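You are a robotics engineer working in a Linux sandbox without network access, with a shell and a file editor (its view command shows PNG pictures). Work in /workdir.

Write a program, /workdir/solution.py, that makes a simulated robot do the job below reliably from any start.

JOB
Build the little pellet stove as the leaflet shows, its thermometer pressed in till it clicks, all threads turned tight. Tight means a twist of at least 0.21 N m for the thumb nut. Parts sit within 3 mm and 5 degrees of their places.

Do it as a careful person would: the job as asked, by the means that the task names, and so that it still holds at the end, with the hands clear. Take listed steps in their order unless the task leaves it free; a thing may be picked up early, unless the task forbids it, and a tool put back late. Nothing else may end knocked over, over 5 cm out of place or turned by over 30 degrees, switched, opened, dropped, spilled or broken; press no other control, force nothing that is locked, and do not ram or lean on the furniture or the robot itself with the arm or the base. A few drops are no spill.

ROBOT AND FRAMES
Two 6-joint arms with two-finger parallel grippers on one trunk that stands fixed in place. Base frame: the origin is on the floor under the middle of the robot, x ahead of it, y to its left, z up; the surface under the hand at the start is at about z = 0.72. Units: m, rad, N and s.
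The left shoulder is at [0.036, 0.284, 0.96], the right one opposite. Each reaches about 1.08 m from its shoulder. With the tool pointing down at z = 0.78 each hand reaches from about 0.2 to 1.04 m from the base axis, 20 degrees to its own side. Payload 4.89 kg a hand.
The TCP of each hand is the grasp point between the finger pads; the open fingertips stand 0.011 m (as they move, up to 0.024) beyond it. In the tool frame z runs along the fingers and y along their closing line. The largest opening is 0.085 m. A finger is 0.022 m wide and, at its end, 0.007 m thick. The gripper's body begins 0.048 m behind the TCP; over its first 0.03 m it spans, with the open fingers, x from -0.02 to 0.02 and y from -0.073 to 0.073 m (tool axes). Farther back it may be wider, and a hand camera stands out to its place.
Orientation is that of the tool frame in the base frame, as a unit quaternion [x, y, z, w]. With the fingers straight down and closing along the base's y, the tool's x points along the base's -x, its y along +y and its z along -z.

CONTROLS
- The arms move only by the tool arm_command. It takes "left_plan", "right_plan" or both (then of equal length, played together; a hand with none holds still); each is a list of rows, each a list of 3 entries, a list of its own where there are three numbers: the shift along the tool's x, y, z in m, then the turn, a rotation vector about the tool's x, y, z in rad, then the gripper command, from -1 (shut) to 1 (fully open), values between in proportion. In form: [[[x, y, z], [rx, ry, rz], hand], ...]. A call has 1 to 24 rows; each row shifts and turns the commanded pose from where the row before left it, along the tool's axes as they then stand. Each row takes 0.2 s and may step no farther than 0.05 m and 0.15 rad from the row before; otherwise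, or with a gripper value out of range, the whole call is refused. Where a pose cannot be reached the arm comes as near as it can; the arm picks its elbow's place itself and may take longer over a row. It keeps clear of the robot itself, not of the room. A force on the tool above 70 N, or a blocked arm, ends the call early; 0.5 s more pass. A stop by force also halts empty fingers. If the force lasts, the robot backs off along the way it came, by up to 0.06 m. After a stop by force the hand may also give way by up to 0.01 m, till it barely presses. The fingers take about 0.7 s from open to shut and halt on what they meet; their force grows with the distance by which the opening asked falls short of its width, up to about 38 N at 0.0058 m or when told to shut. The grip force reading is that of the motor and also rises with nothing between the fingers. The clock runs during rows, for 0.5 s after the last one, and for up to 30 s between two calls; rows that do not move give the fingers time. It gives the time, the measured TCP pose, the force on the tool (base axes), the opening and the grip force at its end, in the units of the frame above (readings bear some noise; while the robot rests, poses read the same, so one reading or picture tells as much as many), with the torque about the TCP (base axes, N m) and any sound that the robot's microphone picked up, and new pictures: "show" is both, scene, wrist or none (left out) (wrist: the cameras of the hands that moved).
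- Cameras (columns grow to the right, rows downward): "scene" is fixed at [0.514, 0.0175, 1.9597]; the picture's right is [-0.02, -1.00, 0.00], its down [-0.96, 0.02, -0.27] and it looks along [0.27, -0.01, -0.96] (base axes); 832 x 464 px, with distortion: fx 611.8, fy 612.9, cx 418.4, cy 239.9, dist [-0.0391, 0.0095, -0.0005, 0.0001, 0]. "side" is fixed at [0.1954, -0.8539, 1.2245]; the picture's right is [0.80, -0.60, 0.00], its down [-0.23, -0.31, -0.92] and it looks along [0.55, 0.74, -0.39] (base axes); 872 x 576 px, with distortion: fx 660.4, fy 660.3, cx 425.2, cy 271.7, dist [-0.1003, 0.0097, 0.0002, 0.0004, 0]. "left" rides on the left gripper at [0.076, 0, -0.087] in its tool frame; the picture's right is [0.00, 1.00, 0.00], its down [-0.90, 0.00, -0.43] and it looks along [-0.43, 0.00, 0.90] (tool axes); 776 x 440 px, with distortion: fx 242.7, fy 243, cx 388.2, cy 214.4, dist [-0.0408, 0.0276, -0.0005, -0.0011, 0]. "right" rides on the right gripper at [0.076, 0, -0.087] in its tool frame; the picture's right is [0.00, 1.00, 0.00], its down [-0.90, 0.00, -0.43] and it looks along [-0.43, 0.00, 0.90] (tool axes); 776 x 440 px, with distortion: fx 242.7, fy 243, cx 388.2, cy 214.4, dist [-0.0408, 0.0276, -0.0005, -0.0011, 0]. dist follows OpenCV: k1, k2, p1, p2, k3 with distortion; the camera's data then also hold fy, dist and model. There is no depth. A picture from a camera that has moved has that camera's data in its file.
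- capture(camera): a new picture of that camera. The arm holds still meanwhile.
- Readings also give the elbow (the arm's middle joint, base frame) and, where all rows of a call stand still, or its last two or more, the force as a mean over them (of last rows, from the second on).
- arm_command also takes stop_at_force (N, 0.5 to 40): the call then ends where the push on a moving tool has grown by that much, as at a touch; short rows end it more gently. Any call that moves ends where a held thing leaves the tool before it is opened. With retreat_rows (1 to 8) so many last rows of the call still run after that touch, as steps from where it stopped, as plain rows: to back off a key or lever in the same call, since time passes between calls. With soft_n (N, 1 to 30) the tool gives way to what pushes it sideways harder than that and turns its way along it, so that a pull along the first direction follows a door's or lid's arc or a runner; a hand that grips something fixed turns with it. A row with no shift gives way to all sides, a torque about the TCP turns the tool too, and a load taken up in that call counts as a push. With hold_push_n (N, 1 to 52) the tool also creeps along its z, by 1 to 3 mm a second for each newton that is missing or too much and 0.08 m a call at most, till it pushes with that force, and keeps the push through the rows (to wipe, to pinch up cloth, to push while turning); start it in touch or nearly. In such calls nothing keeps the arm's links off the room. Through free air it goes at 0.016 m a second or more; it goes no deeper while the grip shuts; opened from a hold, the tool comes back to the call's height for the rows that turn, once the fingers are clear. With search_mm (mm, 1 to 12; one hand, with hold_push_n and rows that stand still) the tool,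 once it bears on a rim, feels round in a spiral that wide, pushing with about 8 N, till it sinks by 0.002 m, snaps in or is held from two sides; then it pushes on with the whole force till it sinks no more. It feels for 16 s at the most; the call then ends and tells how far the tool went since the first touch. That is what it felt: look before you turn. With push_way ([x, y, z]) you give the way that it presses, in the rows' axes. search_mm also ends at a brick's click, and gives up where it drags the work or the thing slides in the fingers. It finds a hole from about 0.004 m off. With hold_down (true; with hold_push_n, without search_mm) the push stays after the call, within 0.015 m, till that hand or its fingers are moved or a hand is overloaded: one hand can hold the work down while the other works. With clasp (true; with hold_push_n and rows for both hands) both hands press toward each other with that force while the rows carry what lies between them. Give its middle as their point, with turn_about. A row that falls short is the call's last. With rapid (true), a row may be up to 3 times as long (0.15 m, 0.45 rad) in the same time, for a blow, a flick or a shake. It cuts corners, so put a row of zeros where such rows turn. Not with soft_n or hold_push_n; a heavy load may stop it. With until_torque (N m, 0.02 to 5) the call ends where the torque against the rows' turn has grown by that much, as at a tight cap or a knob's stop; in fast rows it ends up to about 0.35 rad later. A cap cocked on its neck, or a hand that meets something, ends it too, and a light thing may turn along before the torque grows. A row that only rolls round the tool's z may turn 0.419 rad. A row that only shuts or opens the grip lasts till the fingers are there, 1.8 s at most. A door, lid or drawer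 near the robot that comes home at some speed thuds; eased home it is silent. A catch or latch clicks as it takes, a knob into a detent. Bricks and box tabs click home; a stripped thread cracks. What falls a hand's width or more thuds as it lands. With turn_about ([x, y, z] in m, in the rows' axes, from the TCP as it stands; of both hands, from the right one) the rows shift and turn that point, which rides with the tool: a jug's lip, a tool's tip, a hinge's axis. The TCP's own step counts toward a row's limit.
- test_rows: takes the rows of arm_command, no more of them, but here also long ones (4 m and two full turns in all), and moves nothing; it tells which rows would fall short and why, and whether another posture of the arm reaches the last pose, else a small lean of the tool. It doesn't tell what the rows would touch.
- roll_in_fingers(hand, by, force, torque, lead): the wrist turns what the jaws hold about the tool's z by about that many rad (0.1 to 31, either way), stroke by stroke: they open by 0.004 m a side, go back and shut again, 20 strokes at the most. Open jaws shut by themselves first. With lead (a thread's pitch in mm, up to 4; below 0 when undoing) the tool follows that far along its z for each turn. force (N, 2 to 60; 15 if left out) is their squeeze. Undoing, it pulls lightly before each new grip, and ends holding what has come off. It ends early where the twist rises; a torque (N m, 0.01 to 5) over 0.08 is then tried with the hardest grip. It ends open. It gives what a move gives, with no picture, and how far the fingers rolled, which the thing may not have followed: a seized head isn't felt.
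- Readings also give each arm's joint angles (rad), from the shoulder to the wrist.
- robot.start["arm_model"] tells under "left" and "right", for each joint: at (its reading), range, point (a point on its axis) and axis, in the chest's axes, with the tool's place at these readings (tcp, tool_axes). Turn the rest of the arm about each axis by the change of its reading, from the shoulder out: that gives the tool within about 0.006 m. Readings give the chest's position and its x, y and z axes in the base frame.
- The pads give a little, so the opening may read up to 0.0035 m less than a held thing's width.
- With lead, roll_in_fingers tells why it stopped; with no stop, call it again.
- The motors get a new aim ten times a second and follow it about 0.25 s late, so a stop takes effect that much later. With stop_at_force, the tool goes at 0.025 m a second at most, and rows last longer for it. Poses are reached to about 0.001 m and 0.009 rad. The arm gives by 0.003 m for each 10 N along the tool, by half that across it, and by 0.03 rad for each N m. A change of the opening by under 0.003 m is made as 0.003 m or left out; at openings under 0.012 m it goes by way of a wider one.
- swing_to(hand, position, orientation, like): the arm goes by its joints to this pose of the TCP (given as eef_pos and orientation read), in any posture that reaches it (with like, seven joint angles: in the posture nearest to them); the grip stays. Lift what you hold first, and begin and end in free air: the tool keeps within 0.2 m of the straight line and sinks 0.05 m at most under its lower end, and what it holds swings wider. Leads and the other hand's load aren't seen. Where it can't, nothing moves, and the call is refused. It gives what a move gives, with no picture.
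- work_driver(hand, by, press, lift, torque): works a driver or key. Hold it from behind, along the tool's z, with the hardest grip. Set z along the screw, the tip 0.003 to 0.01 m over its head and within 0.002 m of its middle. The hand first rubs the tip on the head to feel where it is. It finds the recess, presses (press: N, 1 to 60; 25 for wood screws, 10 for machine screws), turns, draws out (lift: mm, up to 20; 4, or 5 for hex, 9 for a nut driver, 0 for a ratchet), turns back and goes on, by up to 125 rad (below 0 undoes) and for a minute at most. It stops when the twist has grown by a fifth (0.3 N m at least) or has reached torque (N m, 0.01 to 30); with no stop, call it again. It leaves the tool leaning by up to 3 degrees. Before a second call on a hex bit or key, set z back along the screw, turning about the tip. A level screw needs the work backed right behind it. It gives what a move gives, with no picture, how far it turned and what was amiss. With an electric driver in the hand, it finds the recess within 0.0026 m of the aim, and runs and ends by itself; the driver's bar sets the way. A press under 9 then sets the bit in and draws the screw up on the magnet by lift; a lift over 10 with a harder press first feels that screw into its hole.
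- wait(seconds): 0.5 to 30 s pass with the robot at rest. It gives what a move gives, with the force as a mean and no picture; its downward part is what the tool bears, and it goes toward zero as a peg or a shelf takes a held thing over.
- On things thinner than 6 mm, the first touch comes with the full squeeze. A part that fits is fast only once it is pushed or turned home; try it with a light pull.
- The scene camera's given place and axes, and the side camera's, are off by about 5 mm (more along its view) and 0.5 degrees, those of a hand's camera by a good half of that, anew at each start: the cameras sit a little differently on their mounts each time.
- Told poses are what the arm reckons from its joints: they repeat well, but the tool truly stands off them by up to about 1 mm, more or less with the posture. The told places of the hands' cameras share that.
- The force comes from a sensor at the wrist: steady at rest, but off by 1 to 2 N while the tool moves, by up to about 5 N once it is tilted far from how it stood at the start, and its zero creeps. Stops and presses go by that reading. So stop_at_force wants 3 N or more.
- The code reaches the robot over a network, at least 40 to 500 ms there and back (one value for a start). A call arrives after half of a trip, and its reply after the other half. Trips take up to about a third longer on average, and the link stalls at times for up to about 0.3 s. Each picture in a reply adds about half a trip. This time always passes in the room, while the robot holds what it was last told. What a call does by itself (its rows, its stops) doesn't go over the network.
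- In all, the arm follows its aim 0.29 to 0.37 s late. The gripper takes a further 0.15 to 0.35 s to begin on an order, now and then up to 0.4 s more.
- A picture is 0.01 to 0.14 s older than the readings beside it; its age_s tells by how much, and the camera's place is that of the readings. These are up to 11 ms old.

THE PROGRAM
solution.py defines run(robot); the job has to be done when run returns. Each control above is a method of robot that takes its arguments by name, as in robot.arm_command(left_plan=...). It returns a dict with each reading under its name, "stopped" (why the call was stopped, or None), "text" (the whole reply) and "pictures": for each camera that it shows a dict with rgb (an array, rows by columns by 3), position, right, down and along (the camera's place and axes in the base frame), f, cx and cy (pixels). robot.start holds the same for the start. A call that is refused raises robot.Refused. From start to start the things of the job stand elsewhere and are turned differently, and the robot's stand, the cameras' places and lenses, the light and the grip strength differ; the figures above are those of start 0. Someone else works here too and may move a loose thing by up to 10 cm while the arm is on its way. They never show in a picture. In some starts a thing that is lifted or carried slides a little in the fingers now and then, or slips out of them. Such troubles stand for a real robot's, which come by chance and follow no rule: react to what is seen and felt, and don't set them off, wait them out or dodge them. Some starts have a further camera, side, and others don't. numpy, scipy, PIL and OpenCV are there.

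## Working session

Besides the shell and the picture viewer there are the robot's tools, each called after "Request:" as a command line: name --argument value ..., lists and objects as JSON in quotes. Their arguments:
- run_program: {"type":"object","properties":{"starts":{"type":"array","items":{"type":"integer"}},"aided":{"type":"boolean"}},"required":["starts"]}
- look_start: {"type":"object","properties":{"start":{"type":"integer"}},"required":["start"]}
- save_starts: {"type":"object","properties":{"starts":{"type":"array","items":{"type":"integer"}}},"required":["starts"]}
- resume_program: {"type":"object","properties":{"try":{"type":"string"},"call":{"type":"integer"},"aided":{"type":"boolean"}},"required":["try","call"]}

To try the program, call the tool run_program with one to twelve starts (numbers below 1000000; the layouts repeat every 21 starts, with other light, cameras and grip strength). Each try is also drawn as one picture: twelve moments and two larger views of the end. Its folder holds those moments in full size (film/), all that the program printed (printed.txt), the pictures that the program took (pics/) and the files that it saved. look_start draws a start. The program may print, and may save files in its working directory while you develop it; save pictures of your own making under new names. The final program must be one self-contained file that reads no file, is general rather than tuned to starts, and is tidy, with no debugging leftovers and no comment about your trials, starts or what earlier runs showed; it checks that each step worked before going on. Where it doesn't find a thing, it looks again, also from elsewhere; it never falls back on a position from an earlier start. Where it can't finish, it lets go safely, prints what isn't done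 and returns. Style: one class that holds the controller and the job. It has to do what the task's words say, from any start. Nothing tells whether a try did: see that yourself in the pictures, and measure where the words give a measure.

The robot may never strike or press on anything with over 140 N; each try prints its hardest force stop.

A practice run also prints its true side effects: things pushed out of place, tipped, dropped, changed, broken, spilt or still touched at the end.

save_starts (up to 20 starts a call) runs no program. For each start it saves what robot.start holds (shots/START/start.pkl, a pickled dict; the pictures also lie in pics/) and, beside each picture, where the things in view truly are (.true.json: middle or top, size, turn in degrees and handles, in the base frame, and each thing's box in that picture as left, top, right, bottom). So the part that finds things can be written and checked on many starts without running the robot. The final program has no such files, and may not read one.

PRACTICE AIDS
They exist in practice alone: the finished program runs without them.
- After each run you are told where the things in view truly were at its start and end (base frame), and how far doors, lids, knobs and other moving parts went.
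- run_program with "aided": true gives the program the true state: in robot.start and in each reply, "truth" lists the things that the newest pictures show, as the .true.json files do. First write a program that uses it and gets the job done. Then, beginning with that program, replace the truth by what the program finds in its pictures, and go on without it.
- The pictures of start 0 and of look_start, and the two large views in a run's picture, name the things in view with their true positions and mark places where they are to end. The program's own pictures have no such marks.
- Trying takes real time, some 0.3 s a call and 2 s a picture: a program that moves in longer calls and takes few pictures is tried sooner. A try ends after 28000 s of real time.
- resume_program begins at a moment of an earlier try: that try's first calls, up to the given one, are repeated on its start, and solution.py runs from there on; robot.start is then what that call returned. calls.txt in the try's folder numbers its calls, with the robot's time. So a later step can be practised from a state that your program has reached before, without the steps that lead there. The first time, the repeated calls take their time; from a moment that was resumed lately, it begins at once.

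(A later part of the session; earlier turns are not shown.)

```bash
cd /workdir; wc -l src/*.py; cat build.py; cat tmp/z1.py; cat src/a_geometry.py
```

```text
   235 src/a_geometry.py
   104 src/b_models.py
   196 src/c_arm.py
    55 src/c_steps.py
   296 src/c_vision.py
   205 src/d_control.py
   245 src/e_find.py
   373 src/f_job.py
   395 src/g_seat.py
    43 src/z_dev.py
  2147 total
import sys,glob,re
src=''.join(open(f).read() for f in sorted(glob.glob('/workdir/src/[a-y]*.py')))
if sys.argv[1:]==['final']:
    out=''.join(l for l in src.splitlines(True) if not l.rstrip().endswith('#D'))
else:
    out=src+open('/workdir/src/z_dev.py').read()+'\n'+(open(sys.argv[1]).read() if sys.argv[1:] else '')
open('/workdir/solution.py','w').write(out); compile(out,'solution.py','exec'); print(len(out.splitlines()),'lines')
def run(robot):
    StoveBuilder(Counting(robot)).work()
"""Builds the little pellet stove: finds the parts by fitting solid models to pictures, then seats them by feel."""
from functools import cache, partial
from itertools import islice, product
from types import SimpleNamespace as Record

import cv2
import numpy as np
from scipy.spatial.transform import Rotation

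X, Y, Z = np.eye(3)
MM = 0.001
TABLE = 0.72


# ---------------------------------------------------------------- frames

def frame(place=(0, 0, 0), turn=(0, 0, 0)):
    """The 4 x 4 pose with this origin and rotation vector."""
    pose = np.eye(4)
    pose[:3, :3] = cv2.Rodrigues(np.array(turn, float))[0]
    pose[:3, 3] = place
    return pose


def flat(x, y, yaw=0.0, z=TABLE):
    return frame((x, y, z), Z * yaw)


def inverse(pose):
    return np.linalg.inv(pose)


def carry(pose, points):
    return np.asarray(points, float) @ pose[:3, :3].T + pose[:3, 3]


def ground_of(pose):
    """The level pose on the table under this one."""
    return flat(*pose[:2, 3], yaw_of(pose))


def shifted(pose, by):
    return frame(by) @ pose


def turn_of(pose):
    return Rotation.from_matrix(pose[:3, :3]).as_rotvec()


def yaw_of(pose):
    return np.arctan2(pose[1, 0] - pose[0, 1], pose[0, 0] + pose[1, 1])


def lean_of(pose):
    return np.arccos(min(1.0, abs(pose[2, 2])))


def tilt_of(pose):
    return np.arccos(np.clip(pose[2, 2], -1, 1))


def size(vector):
    return np.linalg.norm(vector, axis=-1)


def unit(vector):
    return vector / np.maximum(size(vector), 1e-12)[..., None]


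def direction(angle):
    return np.array([np.cos(angle), np.sin(angle)])


def apart(a, b):
    """The distance between two poses, seen from above."""
    return size(a[:2, 3] - b[:2, 3])


def angle_between(a, b):
    return np.arccos(np.clip((np.sum(a[:3, :3] * b[:3, :3]) - 1) / 2, -1, 1))


def among(thing, things):
    return any(thing is other for other in things)


def between(a, b, share):
    """The pose this share of the way from a to b."""
    pose = a @ frame(turn=turn_of(inverse(a) @ b) * share)
    pose[:3, 3] = a[:3, 3] + (b[:3, 3] - a[:3, 3]) * share
    return pose


# ---------------------------------------------------------------- solids (their measures are given in mm)

def prism(outline, axis, low, high, paint):
    """A convex outline (in the other two axes, in their order) drawn out along an axis."""
    outline, low, high = np.array(outline) * MM, low * MM, high * MM
    ends = [np.insert(outline, axis, level, axis=1) for level in (low, high)]
    along = np.eye(3)[axis]
    normals = unit(np.cross(np.roll(ends[0], -1, 0) - ends[0], along))
    normals *= np.sign(np.sum(normals * (ends[0] - ends[0].mean(0)), 1))[:, None]
    planes = np.vstack([np.c_[normals, np.sum(normals * ends[0], 1)], [*-along, -low], [*along, high]])
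    edges = [np.stack(pair, 1) for pair in (ends, *((end, np.roll(end, 1, 0)) for end in ends))]
    return Record(planes=planes, edges=np.vstack(edges), paint=paint)


def box(xs, ys, zs, paint):
    return prism([(xs[0], ys[0]), (xs[1], ys[0]), (xs[1], ys[1]), (xs[0], ys[1])], 2, *zs, paint)


def fence(xs, ys, zs, wall, paint):
    """Four walls around an inner rectangle."""
    wide = ys[0] - wall, ys[1] + wall
    return [box((xs[0] - wall, xs[0]), wide, zs, paint), box((xs[1], xs[1] + wall), wide, zs, paint),
            box(xs, (wide[0], ys[0]), zs, paint), box(xs, (ys[1], wide[1]), zs, paint)]


def tube(radius, zs, paint, bore=0.0, at=(0, 0)):
    return Record(radius=radius * MM, bore=bore * MM, zs=np.array(zs) * MM, at=np.array(at) * MM, paint=paint)


def moved(solid, by):
    """The solid shifted by a vector (m)."""
    if hasattr(solid, 'bore'):
        return Record(radius=solid.radius, bore=solid.bore, zs=solid.zs + by[2], at=solid.at + by[:2], paint=solid.paint)
    normals = solid.planes[:, :3]
    return Record(planes=np.c_[normals, solid.planes[:, 3] + normals @ by], edges=solid.edges + by, paint=solid.paint)


def model(solids, spacing):
    """A rigid thing made of prisms and upright tubes, with points along all its edges."""
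    spacing *= MM
    prisms = [s for s in solids if hasattr(s, 'planes')]
    tubes = [s for s in solids if hasattr(s, 'bore')]
    points, tangents = [], []
    for a, b in (edge for s in prisms for edge in s.edges):
        count = max(1, round(size(b - a) / spacing))
        points.append(a + np.outer((np.arange(count) + 0.5) / count, b - a))
        tangents.append(np.tile(unit(b - a), (count, 1)))
    for s in tubes:
        for radius in filter(None, (s.radius, s.bore)):
            angles = np.linspace(0, 2 * np.pi, max(16, round(2 * np.pi * radius / spacing)), endpoint=False)
            ring = np.c_[np.cos(angles), np.sin(angles), 0 * angles]
            points += [radius * ring + (*s.at, z) for z in s.zs]
            tangents += [np.cross(Z, ring)] * 2
    most = max((len(s.planes) for s in prisms), default=1)
    planes = np.array([np.resize(s.planes, (most, 4)) for s in prisms]).reshape(-1, most, 4)
    points = np.vstack(points)
    return Record(solids=solids, planes=planes, tubes=tubes, paints=np.array([s.paint for s in prisms + tubes]),
                  points=points, tangents=np.vstack(tangents), spacing=spacing, low=points.min(0), high=points.max(0))


def trace(shape, eye, rays):
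    """For each ray the depth, normal and paint of the first surface that it meets."""
    depths, normals = [], []
    if len(shape.planes):
        slope = np.einsum('spk,nk->snp', shape.planes[..., :3], rays)
        slope[abs(slope) < 1e-9] = 1e-9
        cuts = (shape.planes[..., 3] - shape.planes[..., :3] @ eye)[:, None] / slope
        entries = np.where(slope < 0, cuts, -np.inf)
        entry = entries.max(2)
        hit = (entry < np.where(slope > 0, cuts, np.inf).min(2)) & (entry > 0)
        depths += list(np.where(hit, entry, np.inf))
        normals += [planes[face, :3] for planes, face in zip(shape.planes, entries.argmax(2))]
    climb = np.where(abs(rays[:, 2]) < 1e-9, 1e-9, rays[:, 2])
    square = np.sum(rays[:, :2] ** 2, 1) + 1e-12
    for s in shape.tubes:
        off = eye[:2] - s.at
        middle = -(rays[:, :2] @ off) / square
        outer, inner = (middle ** 2 - (off @ off - r * r) / square for r in (s.radius, s.bore))
        half, hollow = np.sqrt(outer.clip(0)), np.sqrt(inner.clip(0))
        first, last = np.sort([(z - eye[2]) / climb for z in s.zs], 0)
        entry = np.maximum(first, middle - half)
        inside = abs(entry - middle) < hollow
        entry = np.where(inside, middle + hollow, entry)
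        depths.append(np.where((entry < np.minimum(last, middle + half)) & (entry > 0), entry, np.inf))
        side = unit(np.c_[off + rays[:, :2] * entry[:, None], 0 * entry]) * np.where(inside, -1, 1)[:, None]
        normals.append(np.where((entry == first)[:, None], -np.sign(climb)[:, None] * Z, side))
    nearest, each = np.argmin(depths, 0), np.arange(len(rays))
    return np.array(depths)[nearest, each], np.array(normals)[nearest, each], shape.paints[nearest]


def distance(shape, points):
    """How far each point is from the model (a little short near corners, below zero inside)."""
    gaps = [np.full(len(points), np.inf)]
    if len(shape.planes):
        gaps.append((shape.planes[..., :3] @ points.T - shape.planes[..., 3:]).max(1).min(0))
    for s in shape.tubes:
        radial = size(points[:, :2] - s.at)
        gaps.append(np.max([radial - s.radius, s.bore - radial if s.bore else radial - s.radius,
                            s.zs[0] - points[:, 2], points[:, 2] - s.zs[1]], 0))
    return np.min(gaps, 0)


def lowest(shape, pose):
    return carry(pose, shape.points)[:, 2].min()


def middle_of(shape, pose):
    return carry(pose, (shape.low + shape.high) / 2)


def on_table(shape, pose):
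    return min(lowest(shape, pose), pose[2, 3]) < TABLE + 0.003


def footprint(shape, poses, margin):
    """The convex outline on the table that holds the model in all these poses, with a margin round it."""
    points = np.vstack([carry(pose, shape.points)[:, :2] for pose in poses])
    ring = margin * direction(np.arange(8) * np.pi / 4).T
    return cv2.convexHull((cv2.convexHull(points.astype(np.float32)) + ring).reshape(-1, 2).astype(np.float32))


def overlap(a, b):
    """The area that two footprints share."""
    return cv2.intersectConvexConvex(a / MM, b / MM)[0] * MM * MM


def outline_points(shape, eye):
    """The model's edge points and their tangents, with the tubes' outlines as seen from the eye."""
    points, tangents = [shape.points], [shape.tangents]
    for s in shape.tubes:
        way = eye[:2] - s.at
        count = int((s.zs[1] - s.zs[0]) / shape.spacing * 1.5)
        if size(way) > s.radius and count:
            spread = np.arccos(s.radius / size(way))
            levels = np.interp(np.arange(count) + 0.5, (0, count), s.zs)
            for angle in np.arctan2(way[1], way[0]) + np.array([-spread, spread]):
                foot = s.at + s.radius * direction(angle)
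                points.append(np.c_[np.tile(foot, (count, 1)), levels])
                tangents.append(np.tile(Z, (count, 1)))
    return np.vstack(points), np.vstack(tangents)
```

```bash
cd /workdir; cat src/b_models.py src/c_arm.py src/c_steps.py
```

```text
# ---------------------------------------------------------------- the parts

IRON, BLACK, STEEL, RED, WOOD, CLAY, BRASS, GREEN, WHITE, SHEET, DARK_WOOD, SHADOW = range(12)
TONES = np.array([-0.7, -1.8, np.nan, np.nan, np.nan, 0.7, np.nan, np.nan, 0.8, np.nan, np.nan, np.nan])
# For each paint its redness, blueness and brightness against the table's (as logarithms), then their spreads.
COLOURS = np.array([(0.0, 0.01, -0.6, 0.08, 0.06, 0.25), (0.2, 0.0, -1.2, 0.4, 0.15, 0.5),
                    (-0.04, 0.02, -0.05, 0.08, 0.06, 0.3), (0.63, -0.08, -0.25, 0.2, 0.1, 0.3),
                    (0.19, -0.27, -0.1, 0.08, 0.09, 0.22), (0.12, -0.27, 0.35, 0.07, 0.07, 0.2),
                    (0.18, -0.7, -0.15, 0.09, 0.2, 0.3), (-0.28, -0.12, -0.3, 0.16, 0.08, 0.3),
                    (0.02, -0.05, 0.47, 0.07, 0.07, 0.17), (0.07, -0.09, -0.2, 0.09, 0.1, 0.25),
                    (0.25, -0.32, -0.55, 0.12, 0.14, 0.35), (-0.16, -0.05, -0.75, 0.13, 0.07, 0.35)])
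FAINT = 0.025


def mirrored(make):
    """The solids that make gives for the left side (1) and for the right side (-1)."""
    return make(1) + make(-1)


BASE = [box((-147, 142.5), (-115, 115), (19, 30), IRON), box((58.1, 62.2), (-91, 91), (30, 30.2), BLACK),
        box((62.2, 66), (-95, 95), (30, 44), IRON), *fence((-128.2, 54.1), (-102, 102), (30, 44), 4, IRON),
        *fence((71.3, 130.5), (-66.6, 66.6), (30, 38), 3, IRON),
        *mirrored(lambda s: [box((58.1, 62.2), (s * 91, s * 95), (30, 44), IRON),
                             box((-17.6, 17.6), (s * 115, s * 152), (19, 28.5), IRON),
                             tube(8, (28.5, 79), IRON, at=(0, s * 140)), tube(4, (79, 98), STEEL, at=(0, s * 140)),
                             box((-146.4, -143.5), (s * 82, s * 113), (30, 55.6), IRON),
                             box((-139, -135.8), (s * 82, s * 113), (30, 55.6), IRON),
                             box((-143.5, -139), (s * 109.5, s * 113), (30, 55.6), IRON)])]
HOOD = [prism([(-110.5, 0), (110.5, 0), (110.5, 55), (70, 100), (-70, 100), (-110.5, 55)], 0, -134, 141, RED),
        box((-23, 47), (-8.7, 8.7), (116, 131.5), WOOD), tube(22, (100, 100.2), BLACK, at=(101, 0)),
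        tube(28, (100, 114.5), STEEL, 24, (-91, 0)), tube(8, (100, 107), STEEL, 3, (-29, -46)),
        *mirrored(lambda s: [box((-14, 14), (s * 110.5, s * 152.5), (50, 55), RED),
                             tube(4.7, (55, 55.2), STEEL, at=(0, s * 140))])]
GRATE = [box((-25.2, 25.2), (-62.1, 62.1), (0, 3.8), IRON), *fence((-25.2, 25.2), (-62.1, 62.1), (0, 35.4), 2.5, IRON),
         *(box((-18, 18), (y - 3, y + 3), (3.8, 3.9), BLACK) for y in np.linspace(-50, 50, 8))]
RACK = [box((-45, 45), (-70, 70), (0, 6), DARK_WOOD),
        *mirrored(lambda s: [box((s * a, s * b), (-70, 70), (6, 24), DARK_WOOD) for a, b in ((20, 29), (33, 42))])]


def guard(x=0, z=0):
    return [box((x - 1.5, x + 1.5), (-90, 90), (z, z + 52), SHEET)]


def front(x=0, z=0):
    outline = np.add([(-108, 0), (108, 0), (108, 55), (68, 100), (-68, 100), (-108, 55)], (0, z))
    return [prism(outline, 0, x - 1.5, x + 1.5, SHEET), box((x - 17, x - 1.5), (-24.5, 24.5), (z + 74, z + 94), WOOD)]


SHAPES = {name: model(solids, spacing) for name, solids, spacing in (
    ('base', BASE, 5), ('hood', HOOD, 4), ('rack', RACK, 4), ('full rack', RACK + guard(-34, 6) + front(26, 6), 4),
    ('stand', [box((-20, 20), (-20, 20), (0, 6), WOOD), tube(9, (6, 32), WOOD, 3.3)], 3),
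    ('brick', [box((-90, 90), (-25, 25), (0, 22), CLAY)], 4),
    ('guard', guard(), 3), ('front', front(), 3),
    ('grate', GRATE, 4),
    ('nut', [tube(8, (0, 4), BRASS, 4.5), tube(14, (4, 15), BRASS, 4.5)], 2),
    ('thermometer', [tube(2.5, (0, 25), STEEL), tube(17, (25, 36.8), STEEL), tube(15.4, (36.8, 37), WHITE),
                     tube(1.4, (37, 37.2), BLACK)], 2),
    ('hopper', [tube(21.2, (0, 12), STEEL, 18), tube(27.9, (12, 15), STEEL, 24.8), tube(27.9, (15, 57.3), GREEN, 24.8),
                tube(24.8, (12, 15), SHADOW, 18), tube(24.8, (15, 57.2), SHADOW, 24.75)], 3),
    ('lid', [tube(24, (0, 8), STEEL), tube(27.8, (8, 10.8), STEEL), tube(9.4, (10.8, 26), WOOD)], 3),
    ('chimney', [tube(23, (0, 100), STEEL, 20)], 3),
    ('cowl', [tube(18.4, (0, 11.7), IRON), tube(24, (11.7, 14.7), IRON), tube(23.9, (14.7, 14.9), BLACK),
              tube(27, (25.1, 34), IRON)], 3))}
ROUND = 'nut', 'thermometer', 'hopper', 'lid', 'chimney', 'cowl'
LIKE_SIDES = {'brick': 2, 'guard': 2, 'grate': 2, 'rack': 2, 'stand': 4, **dict.fromkeys(ROUND, 24)}
NEEDLE = np.radians(135)
PLATE_PLACES = {'guard': frame((-0.0315, 0, 0.006), Y * -0.055), 'front': frame((0.0305, 0, 0.0055), Y * -0.065)}


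def rests(name, *tilts, axis=Y):
    """The poses in which a part lies over the origin when it is tipped by these angles (degrees)."""
    shape, poses = SHAPES[name], [frame(turn=axis * np.radians(tilt)) for tilt in tilts]
    return [shifted(pose, -middle_of(shape, pose) * (1, 1, 0) - Z * lowest(shape, pose)) if tilt else pose
            for tilt, pose in zip(tilts, poses)]


# How the parts may come to lie when they fall; plates may also lean on something.
FALLS = {'brick': rests('brick', 0, 25, 90, axis=X), 'guard': rests('guard', -90, -60, -30),
         'grate': rests('grate', 0, 90, 180) + rests('grate', 90, axis=X), 'nut': rests('nut', 0, 90, 180),
         'thermometer': rests('thermometer', 0, 60, 90, 180), 'front': rests('front', 90, -78.2, 55, -55, 25, -25),
         'hopper': rests('hopper', 0, 90, 180), 'lid': rests('lid', 0, 140, 180), 'chimney': rests('chimney', 0, 90),
         'cowl': rests('cowl', 0, 77.5, 90, 158)}
# How they are set down, the best first. Where a part can't stay so, it tips over the right way.
STAGES = {'brick': rests('brick', 0, 55, 90, axis=X), 'guard': rests('guard', -60), 'hood': rests('hood', 0),
          'grate': rests('grate', 0, 90) + rests('grate', 90, 180, axis=X), 'nut': rests('nut', 0, 90, 180),
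          'thermometer': rests('thermometer', 60, 90, 180), 'front': rests('front', 90, -78.2, -60),
          'hopper': rests('hopper', 0, 90, 180), 'lid': rests('lid', 0, 45, 70, 140), 'chimney': rests('chimney', 0, 90),
          'cowl': rests('cowl', 0, 25, 77.5, 158)}
GUARD_PROP = frame((-0.098, 0, 0.055), Y * -1.5)  # on the bricks and the front's posts, its top edge juts out


def has_fallen(pose):
    return tilt_of(pose) > 0.5


# The table's top, and what stands round it: the house wall and its door frame, the railing, the leaflet, the next table.
TABLE_HALF = 0.41, 0.6
TOP = model([box((-410, 410), (-600, 600), (-1, 0), SHEET)], 15)
ROOM = model([box((-410, 410), (-600, 600), (-60, 0), SHEET), box((-2000, 1000), (600, 900), (-720, 1500), WHITE),
              box((-620, -400), (570, 700), (-720, 1500), WHITE), box((420, 600), (-2000, 700), (-720, 330), WOOD),
              prism([(185, 0), (335, 285), (420, 285), (420, 0)], 1, -1500, -110, WHITE),
              box((-410, 410), (-1500, -630), (-60, 90), GREEN)], 500)


# ---------------------------------------------------------------- the arms

SIDES = {'left': 1, 'right': -1}
UPPER_ARM, FOREARM, WRIST_ASIDE, WRIST_AHEAD, TOOL_LENGTH = 0.425, 0.392, 0.134, 0.1, 0.2421
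WIDEST = 0.085
DOWN = frame(turn=Y * np.pi)
LENS = np.array([0.076, 0, -0.087])
HAND_BALLS = np.array([(0.084, 0, -0.1, 0.026), (0.05, 0, -0.118, 0.02), (0, 0, -0.11, 0.044), (0, 0, -0.15, 0.048),
                       (0, 0, -0.195, 0.054), (0, 0, -0.242, 0.062), (0, 0, -0.27, 0.056)])


def shoulder(hand):
    return np.array([0.06, 0.42 * SIDES[hand], 0.96])


def bearing(hand, point):
    """The direction and the distance of a point from the arm's first axis."""
    way = point[:2] - shoulder(hand)[:2]
    return np.arctan2(way[1], way[0]), size(way)


def posture(hand, pose):
    """How the arm stands with its tool in this pose, and how awkward that is; None if it can't get there."""
    x, y, z = pose[:3, :3].T
    wrist = pose[:3, 3] - TOOL_LENGTH * z
    heading, radius = bearing(hand, wrist)
    if radius < 0.22:
        return None
    swing = heading + SIDES[hand] * np.arcsin(WRIST_ASIDE / radius)
    out, aside = np.array([np.cos(swing), np.sin(swing), 0]), np.array([-np.sin(swing), np.cos(swing), 0])
    ahead = unit(Z * (z @ out) - out * z[2])
    cuff = wrist - WRIST_AHEAD * ahead + SIDES[hand] * WRIST_ASIDE * aside
    far, high = (cuff - shoulder(hand)) @ out, cuff[2] - shoulder(hand)[2]
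    bend = (far ** 2 + high ** 2 - UPPER_ARM ** 2 - FOREARM ** 2) / (2 * UPPER_ARM * FOREARM)
    roll = np.arctan2(-y @ ahead, -x @ ahead)
    if not -0.93 < bend < 0.98 or abs(roll) > 2.95 or abs(z @ aside) > 0.88:
        return None
    elbow = np.arccos(bend)
    lift = np.arctan2(far, high) - np.arctan2(FOREARM * np.sin(elbow), UPPER_ARM + FOREARM * bend)
    return Record(knee=shoulder(hand) + UPPER_ARM * (out * np.sin(lift) + Z * np.cos(lift)), cuff=cuff, wrist=wrist,
                  ahead=ahead, inward=-SIDES[hand] * aside, roll=roll, elbow=elbow,
                  strain=0.05 * abs(roll) + max(0, abs(roll) - 2.6) + 1.5 * max(0, 0.55 - elbow))


def arm_balls(hand, pose):
    """Balls (x, y, z, radius) that cover the arm and the hand's camera; None if the pose is out of reach."""
    arm = posture(hand, pose)
    if arm is None:
        return None
    links = ((shoulder(hand) + 0.138 * arm.inward, arm.knee + 0.138 * arm.inward, 7, 0.075),
             (arm.knee, arm.cuff, 8, 0.06), (arm.cuff - 0.012 * arm.inward, arm.cuff + 0.134 * arm.inward, 4, 0.06),
             (arm.wrist - 0.125 * arm.ahead, arm.wrist - 0.05 * arm.ahead, 2, 0.06))
    return np.vstack([np.c_[np.linspace(a, b, count), np.full(count, radius)] for a, b, count, radius in links]
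                     + [np.c_[carry(pose, HAND_BALLS[:, :3]), HAND_BALLS[:, 3]]])


def drawn_in(hand, pose):
    """The pose itself, or the nearest one toward the arm's first axis that the arm reaches."""
    way = unit((shoulder(hand) - pose[:3, 3]) * (1, 1, 0))
    for step in np.arange(0, min(0.3, bearing(hand, pose[:3, 3])[1] - 0.7), 0.005):
        if posture(hand, shifted(pose, way * step)):
            return shifted(pose, way * step)
    return pose


def line(a, b):
    """Poses along the straight way from a to b."""
    count = int(max(size(a[:3, 3] - b[:3, 3]) / 0.015, angle_between(a, b) / 0.1)) + 2
    return [between(a, b, share) for share in np.linspace(0, 1, count)]


def arc(hand, a, b, laps, bulge):
    """Poses from a to b round the arm's first axis, bulging aside; the tool turns about the upright, so its load stays level."""
    yaw = yaw_of(b @ inverse(a)) + 2 * np.pi * laps
    tilt = turn_of(inverse(frame(turn=Z * yaw) @ a) @ b)
    ends = np.array([bearing(hand, pose[:3, 3]) for pose in (a, b)])
    poses = []
    for share in np.linspace(0, 1, int(max((apart(a, b) + size(bulge)) / 0.02, np.hypot(yaw, size(tilt)) / 0.1)) + 2):
        heading, radius = ends[0] + (ends[1] - ends[0]) * share
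        pose = frame(turn=Z * yaw * share) @ a @ frame(turn=tilt * share)
        pose[:2, 3] = shoulder(hand)[:2] + radius * direction(heading) + bulge * np.sin(np.pi * share)
        poses.append(pose)
    return poses


def relief(scenery, margin):
    """A function that tells how high these things stand within the margin round any points."""
    def cells(points):
        return tuple(np.rint(points[..., axis] / 0.005 + 300).astype(int).clip(0, 599) for axis in (0, 1))

    heights = np.full((600, 600), TABLE, np.float32)
    for shape, pose in scenery:
        points = carry(pose, np.vstack([shape.points, facing_surface(shape, pose, pose[:3, 3] + 9 * Z)[0]]))
        np.maximum.at(heights, cells(points), points[:, 2])
    heights = cv2.dilate(heights, cv2.getStructuringElement(cv2.MORPH_ELLIPSE, (2 * round(margin / 0.005) + 1,) * 2))
    return lambda points: heights[cells(points)]


def rows_along(poses, step, grip):
    """Rows that lead along the poses in steps of this length at most, easing in and out."""
    spans = [max(size(a[:3, 3] - b[:3, 3]) / step, angle_between(a, b) / min(0.14, 0.02 + 3 * step), 1e-9)
             for a, b in zip(poses, poses[1:])]
    count = int(sum(spans)) + 3
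    weights = np.cumsum([0] + [min(k + 1, count - k, 3) for k in range(count)])
    places = np.interp(weights / weights[-1] * sum(spans), np.cumsum([0] + spans), np.arange(len(poses)))
    stops = [between(poses[k], poses[k + 1], place - k)
             for place, k in zip(places, np.minimum(places.astype(int), len(spans) - 1))]
    moves = [inverse(a) @ b for a, b in zip(stops, stops[1:])]
    return [[move[:3, 3].tolist(), turn_of(move).tolist(), grip] for move in moves]


def fingertip(opening):
    """How far the fingertips stand beyond the TCP."""
    return np.sqrt(0.0575 ** 2 - (opening / 2 - 0.0057) ** 2) - 0.033


@cache
def gripper(opening):
    """The gripper's model in the tool's frame."""
    pad, tip = opening / 2 / MM, fingertip(opening) / MM
    finger = np.array([(0, 0), (7, 0), (17, -28), (33, -50), (0, -50)]) + (pad, tip)
    links = [(pad + 14, tip - 42), (pad + 34, tip - 48), (70, -78), (45, -92), (4, -78), (pad, tip - 46)]
    return model([tube(44, (-250, -80), BLACK), box((-20, 20), (-40, 40), (-80, -48), BLACK),
                  *mirrored(lambda s: [prism(np.multiply(outline, (s, 1)), 0, -half, half, BLACK)
                                       for outline, half in ((finger, 11.5), (links, 20))])], 8)


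def hold(point, across, width, beyond, floor=-999, cost=0.0, up=Z, leans=(0, 60), skews=(0,), room=2.0):
    """A way to take a part (mm, degrees).

    The pads close along across, meet it at the point and reach so far beyond, but not below the floor. The hand comes
    from up, or leans from there about that line. Round a plate's edge the fingers may stand askew, and the plate then
    turns to them. They need so much room to other things.
    """
    pose = frame(np.array(point) * MM)
    pose[:3, :3] = np.c_[np.cross(across, up), across, up]
    return Record(pose=pose, width=width * MM, beyond=beyond * MM, floor=floor * MM, cost=cost, room=room * MM,
                  leans=[np.radians(lean) for lean in np.arange(-172.5, 181, 7.5) if leans[0] <= abs(lean) <= leans[1]],
                  skews=np.radians(skews))


def all_round(level, *measures, **options):
    return [hold((0, 0, level), np.append(direction(heading), 0), *measures, **options)
            for heading in np.radians(np.arange(0, 180, 15))]


HOLDS = {
    'base': [hold((-130.2, 0, 38), X, 4, 5)],
    'brick': [hold((0, 0, 17), Y, 50, 5, 11), hold((0, 0, 21), Y, 50, 5, 15.5, cost=3, leans=(0, 15), room=1)],
    'guard': [hold((0, y, 44), X, 3, 8, cost=abs(y) / 400) for y in (0, -25, 25, -50, 50, -70, 70)],
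    'grate': mirrored(lambda s: [hold((s * 26.5, 0, 28), X, 3, 8), hold((0, s * 63.5, 28), Y, 3, 8, cost=0.15)]),
    'hood': [hold((12, 0, 124), Y, 17.4, 9), hold((12, 0, 124), X, 70, 9, cost=0.3)],
    'nut': all_round(10, 28, 6, 3, leans=(0, 15)) + all_round(14, 28, 6, 1.5, leans=(20, 60)),
    'thermometer': all_round(31, 34, 5, 21),
    'front': [hold((-14.5, 0, 84), Y, 49, 9)],
    'hopper': all_round(45, 56, 10),
    'lid': all_round(20, 19, 6),
    'chimney': all_round(85, 46, 12),
    'cowl': all_round(30, 54, 7)}
SKEWS = 12, -12, 19, -19, 26, -26, 33, -33
FALLEN_HOLDS = {
    'brick': mirrored(lambda s: [hold((0, s * 17, 11), Z, 22, 6, up=s * Y, leans=(0, 30))]),
    'guard': [*(hold((0, y, 26), Z, 52, 1.1, cost=abs(y) / 400, up=X, leans=(0, 0), room=0.2) for y in (0, -35, 35, -70, 70)),
              *(hold((0, y, 46), X, 3, 6, cost=abs(y) / 400, leans=(0, 15), skews=SKEWS) for y in (0, -40, 40))],
    'grate': mirrored(lambda s: [hold((0, s * 42, 18), X, 55.4, 6, cost=0.3, leans=(0, 180)),
                                 hold((0, s * 42, 17.7), Z, 35.4, 6, cost=0.4, up=s * Y, leans=(30, 90))]),
    'nut': all_round(9.5, 28, 7, leans=(75, 105)) + all_round(1, 28, 6, leans=(120, 150)) + all_round(5, 28, 6, leans=(165, 180)),
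    'thermometer': all_round(31, 34, 7, leans=(65, 105)) + all_round(22, 34, 8, leans=(120, 180)),
    'front': [hold((-14.5, 0, 84), Y, 49, 11, up=-X, leans=(0, 45)),
              *(hold((0, y, 94), X, 3, 6, leans=(0, 30), skews=SKEWS) for y in (-40, 40))],
    'hopper': all_round(34, 56, 9, leans=(75, 105)) + all_round(22, 56, 9, leans=(120, 180)),
    'lid': all_round(9.4, 55.6, 6, leans=(60, 180)),
    'chimney': all_round(50, 46, 9, leans=(60, 120), cost=0.1),
    'cowl': all_round(30, 54, 7, leans=(65, 105)) + all_round(-1, 36.8, 6, leans=(110, 180))}
STEEPEST = 1.08


@cache
def grasps(name, fallen):
    """The grasps of a part, each with the tool's pose in the part's frame as the fingers go in and once they have shut."""
    found = []
    for way, flip in product(HOLDS[name] + FALLEN_HOLDS.get(name, []) * fallen, (0, np.pi)):
        for lean in way.leans:
            pads = way.pose @ frame(turn=Z * flip) @ frame(turn=Y * lean) @ DOWN
            reach = frame(Z * (way.beyond - fingertip(way.width)))
            fingers = gripper(way.width + 0.005).points
            for back, up in sorted(product(np.arange(0, way.beyond, MM), np.arange(7) * MM), key=lambda s: s[0] + 0.9 * s[1]):
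                clear = shifted(pads, way.pose[:3, 2] * up) @ frame(Z * -back)
                points = carry(clear @ reach, fingers)
                if points[:, 2].min() > way.floor and distance(SHAPES[name], points).min() > 0.001:
                    found += [Record(pose=clear @ frame(turn=X * skew) @ reach, held=clear @ reach, width=way.width,
                                     skew=abs(skew), room=way.room, cost=way.cost + 3.5 * abs(skew)) for skew in way.skews]
                    break
    return found


# ---------------------------------------------------------------- the leaflet

def seat(name, place, depth, on='base', above=None, narrows=None, drop=0, catch=0, push=10, snug=(0, 0, 0)):
    """A step of the leaflet, in mm and N.

    The part has its place on the base, goes in so deep into what it sits on, and is past all rims below the height
    narrows. It is let go short of its place where the fingers have no room (drop), or where it meets a thread or a clip
    (catch). It takes this push at most. Some parts are set snug against one side.
    """
    return Record(name=name, place=frame(np.array(place) * MM), depth=depth * MM, on=on, push=push, snug=np.array(snug),
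                  above=(above or depth + 25) * MM, narrows=(narrows or depth - 3) * MM, drop=drop * MM,
                  short=(drop + catch) * MM, most_lean=0.0 if name == 'nut' else STEEPEST)


STEPS = [seat('brick', (-37.05, 76.2, 30), 14, drop=3, snug=Y), seat('brick', (-37.05, -76.2, 30), 14, drop=3, snug=-Y),
         seat('brick', (-37.05, 25.5, 30), 22, narrows=11, drop=10, snug=Y), seat('brick', (-37.05, -25, 30), 22, narrows=11, drop=10),
         seat('guard', (60.15, 0, 30), 14), seat('grate', (100.9, 0, 30), 8),
         seat('hood', (0.3, 0, 30), 26, above=85, narrows=12),
         *(seat('nut', (0, y, 85), 13, 'hood', above=30, catch=7.5) for y in (140, -140)),
         seat('thermometer', (-29, -46, 114.5), 22.5, 'hood', catch=9.5, push=18),
         seat('front', (-141.2, 0, 30), 26),
         seat('hopper', (101, 0, 118), 12, 'hood'), seat('lid', (101, 0, 167.3), 8, 'hopper'),
         seat('chimney', (-91, 0, 130), 14.5, 'hood', push=25), seat('cowl', (-91, 0, 218), 12, 'chimney')]
GUARD_STEP, HOOD_STEP = 4, 6
FALLEN_FRONT = seat('front', (-141.2, 0, 30), 26, drop=14)  # held by its top edge, which comes level with the hood's top
STOW_THERMOMETER = seat('thermometer', (0, 0, 8.4), 23.6, 'stand')
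PLACES = {'base': np.eye(4), 'stand': np.eye(4), **{step.name: step.place for step in STEPS}}
BULKY = 'hood', 'front'  # in the hand, these hide the stove from its camera
NUT_TORQUE, NUT_PITCH = 0.3, 1.25
STRAY, SWING = 0.042, 0.33  # so far the base may stay out of its place, and turned
HANDY_LEAN, SLANT = 0.55, 0.085
BACK, LIFT, RELEASE = 0.07, 0.025, 0.009



# ---------------------------------------------------------------- sliding the base

BASE_SHADOW = model([box((-147, 142.5), (-115, 115), (-50, 500), IRON), box((-17.6, 17.6), (-152, 152), (-50, 500), IRON)], 100)
FOOTING = 0.13  # the lever with which the friction of its feet resists turning


def dragged(pose, offset, angle, length):
    """Where the base comes to stand when its front wall, gripped at this offset, is drawn so far in this direction."""
    way = pose[:3, :3] @ np.append(-direction(angle), 0) * length / 4
    for _ in range(4):
        grip = carry(pose, (-0.13, offset, 0))
        lever = grip - pose[:3, 3]
        pose = frame(grip + way, np.cross(lever, way) / (FOOTING ** 2 + lever @ lever)) @ frame(-grip) @ pose
    return pose


def pushing_offset(start, goal):
    """Where along its front edge the base has to be pushed so that it comes to the goal."""
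    way = carry(inverse(between(start, goal, 0.5)), goal[:3, 3]) * 2
    return -(FOOTING ** 2 * yaw_of(inverse(start) @ goal) + 0.147 * way[1]) / max(way[0], MM)
```

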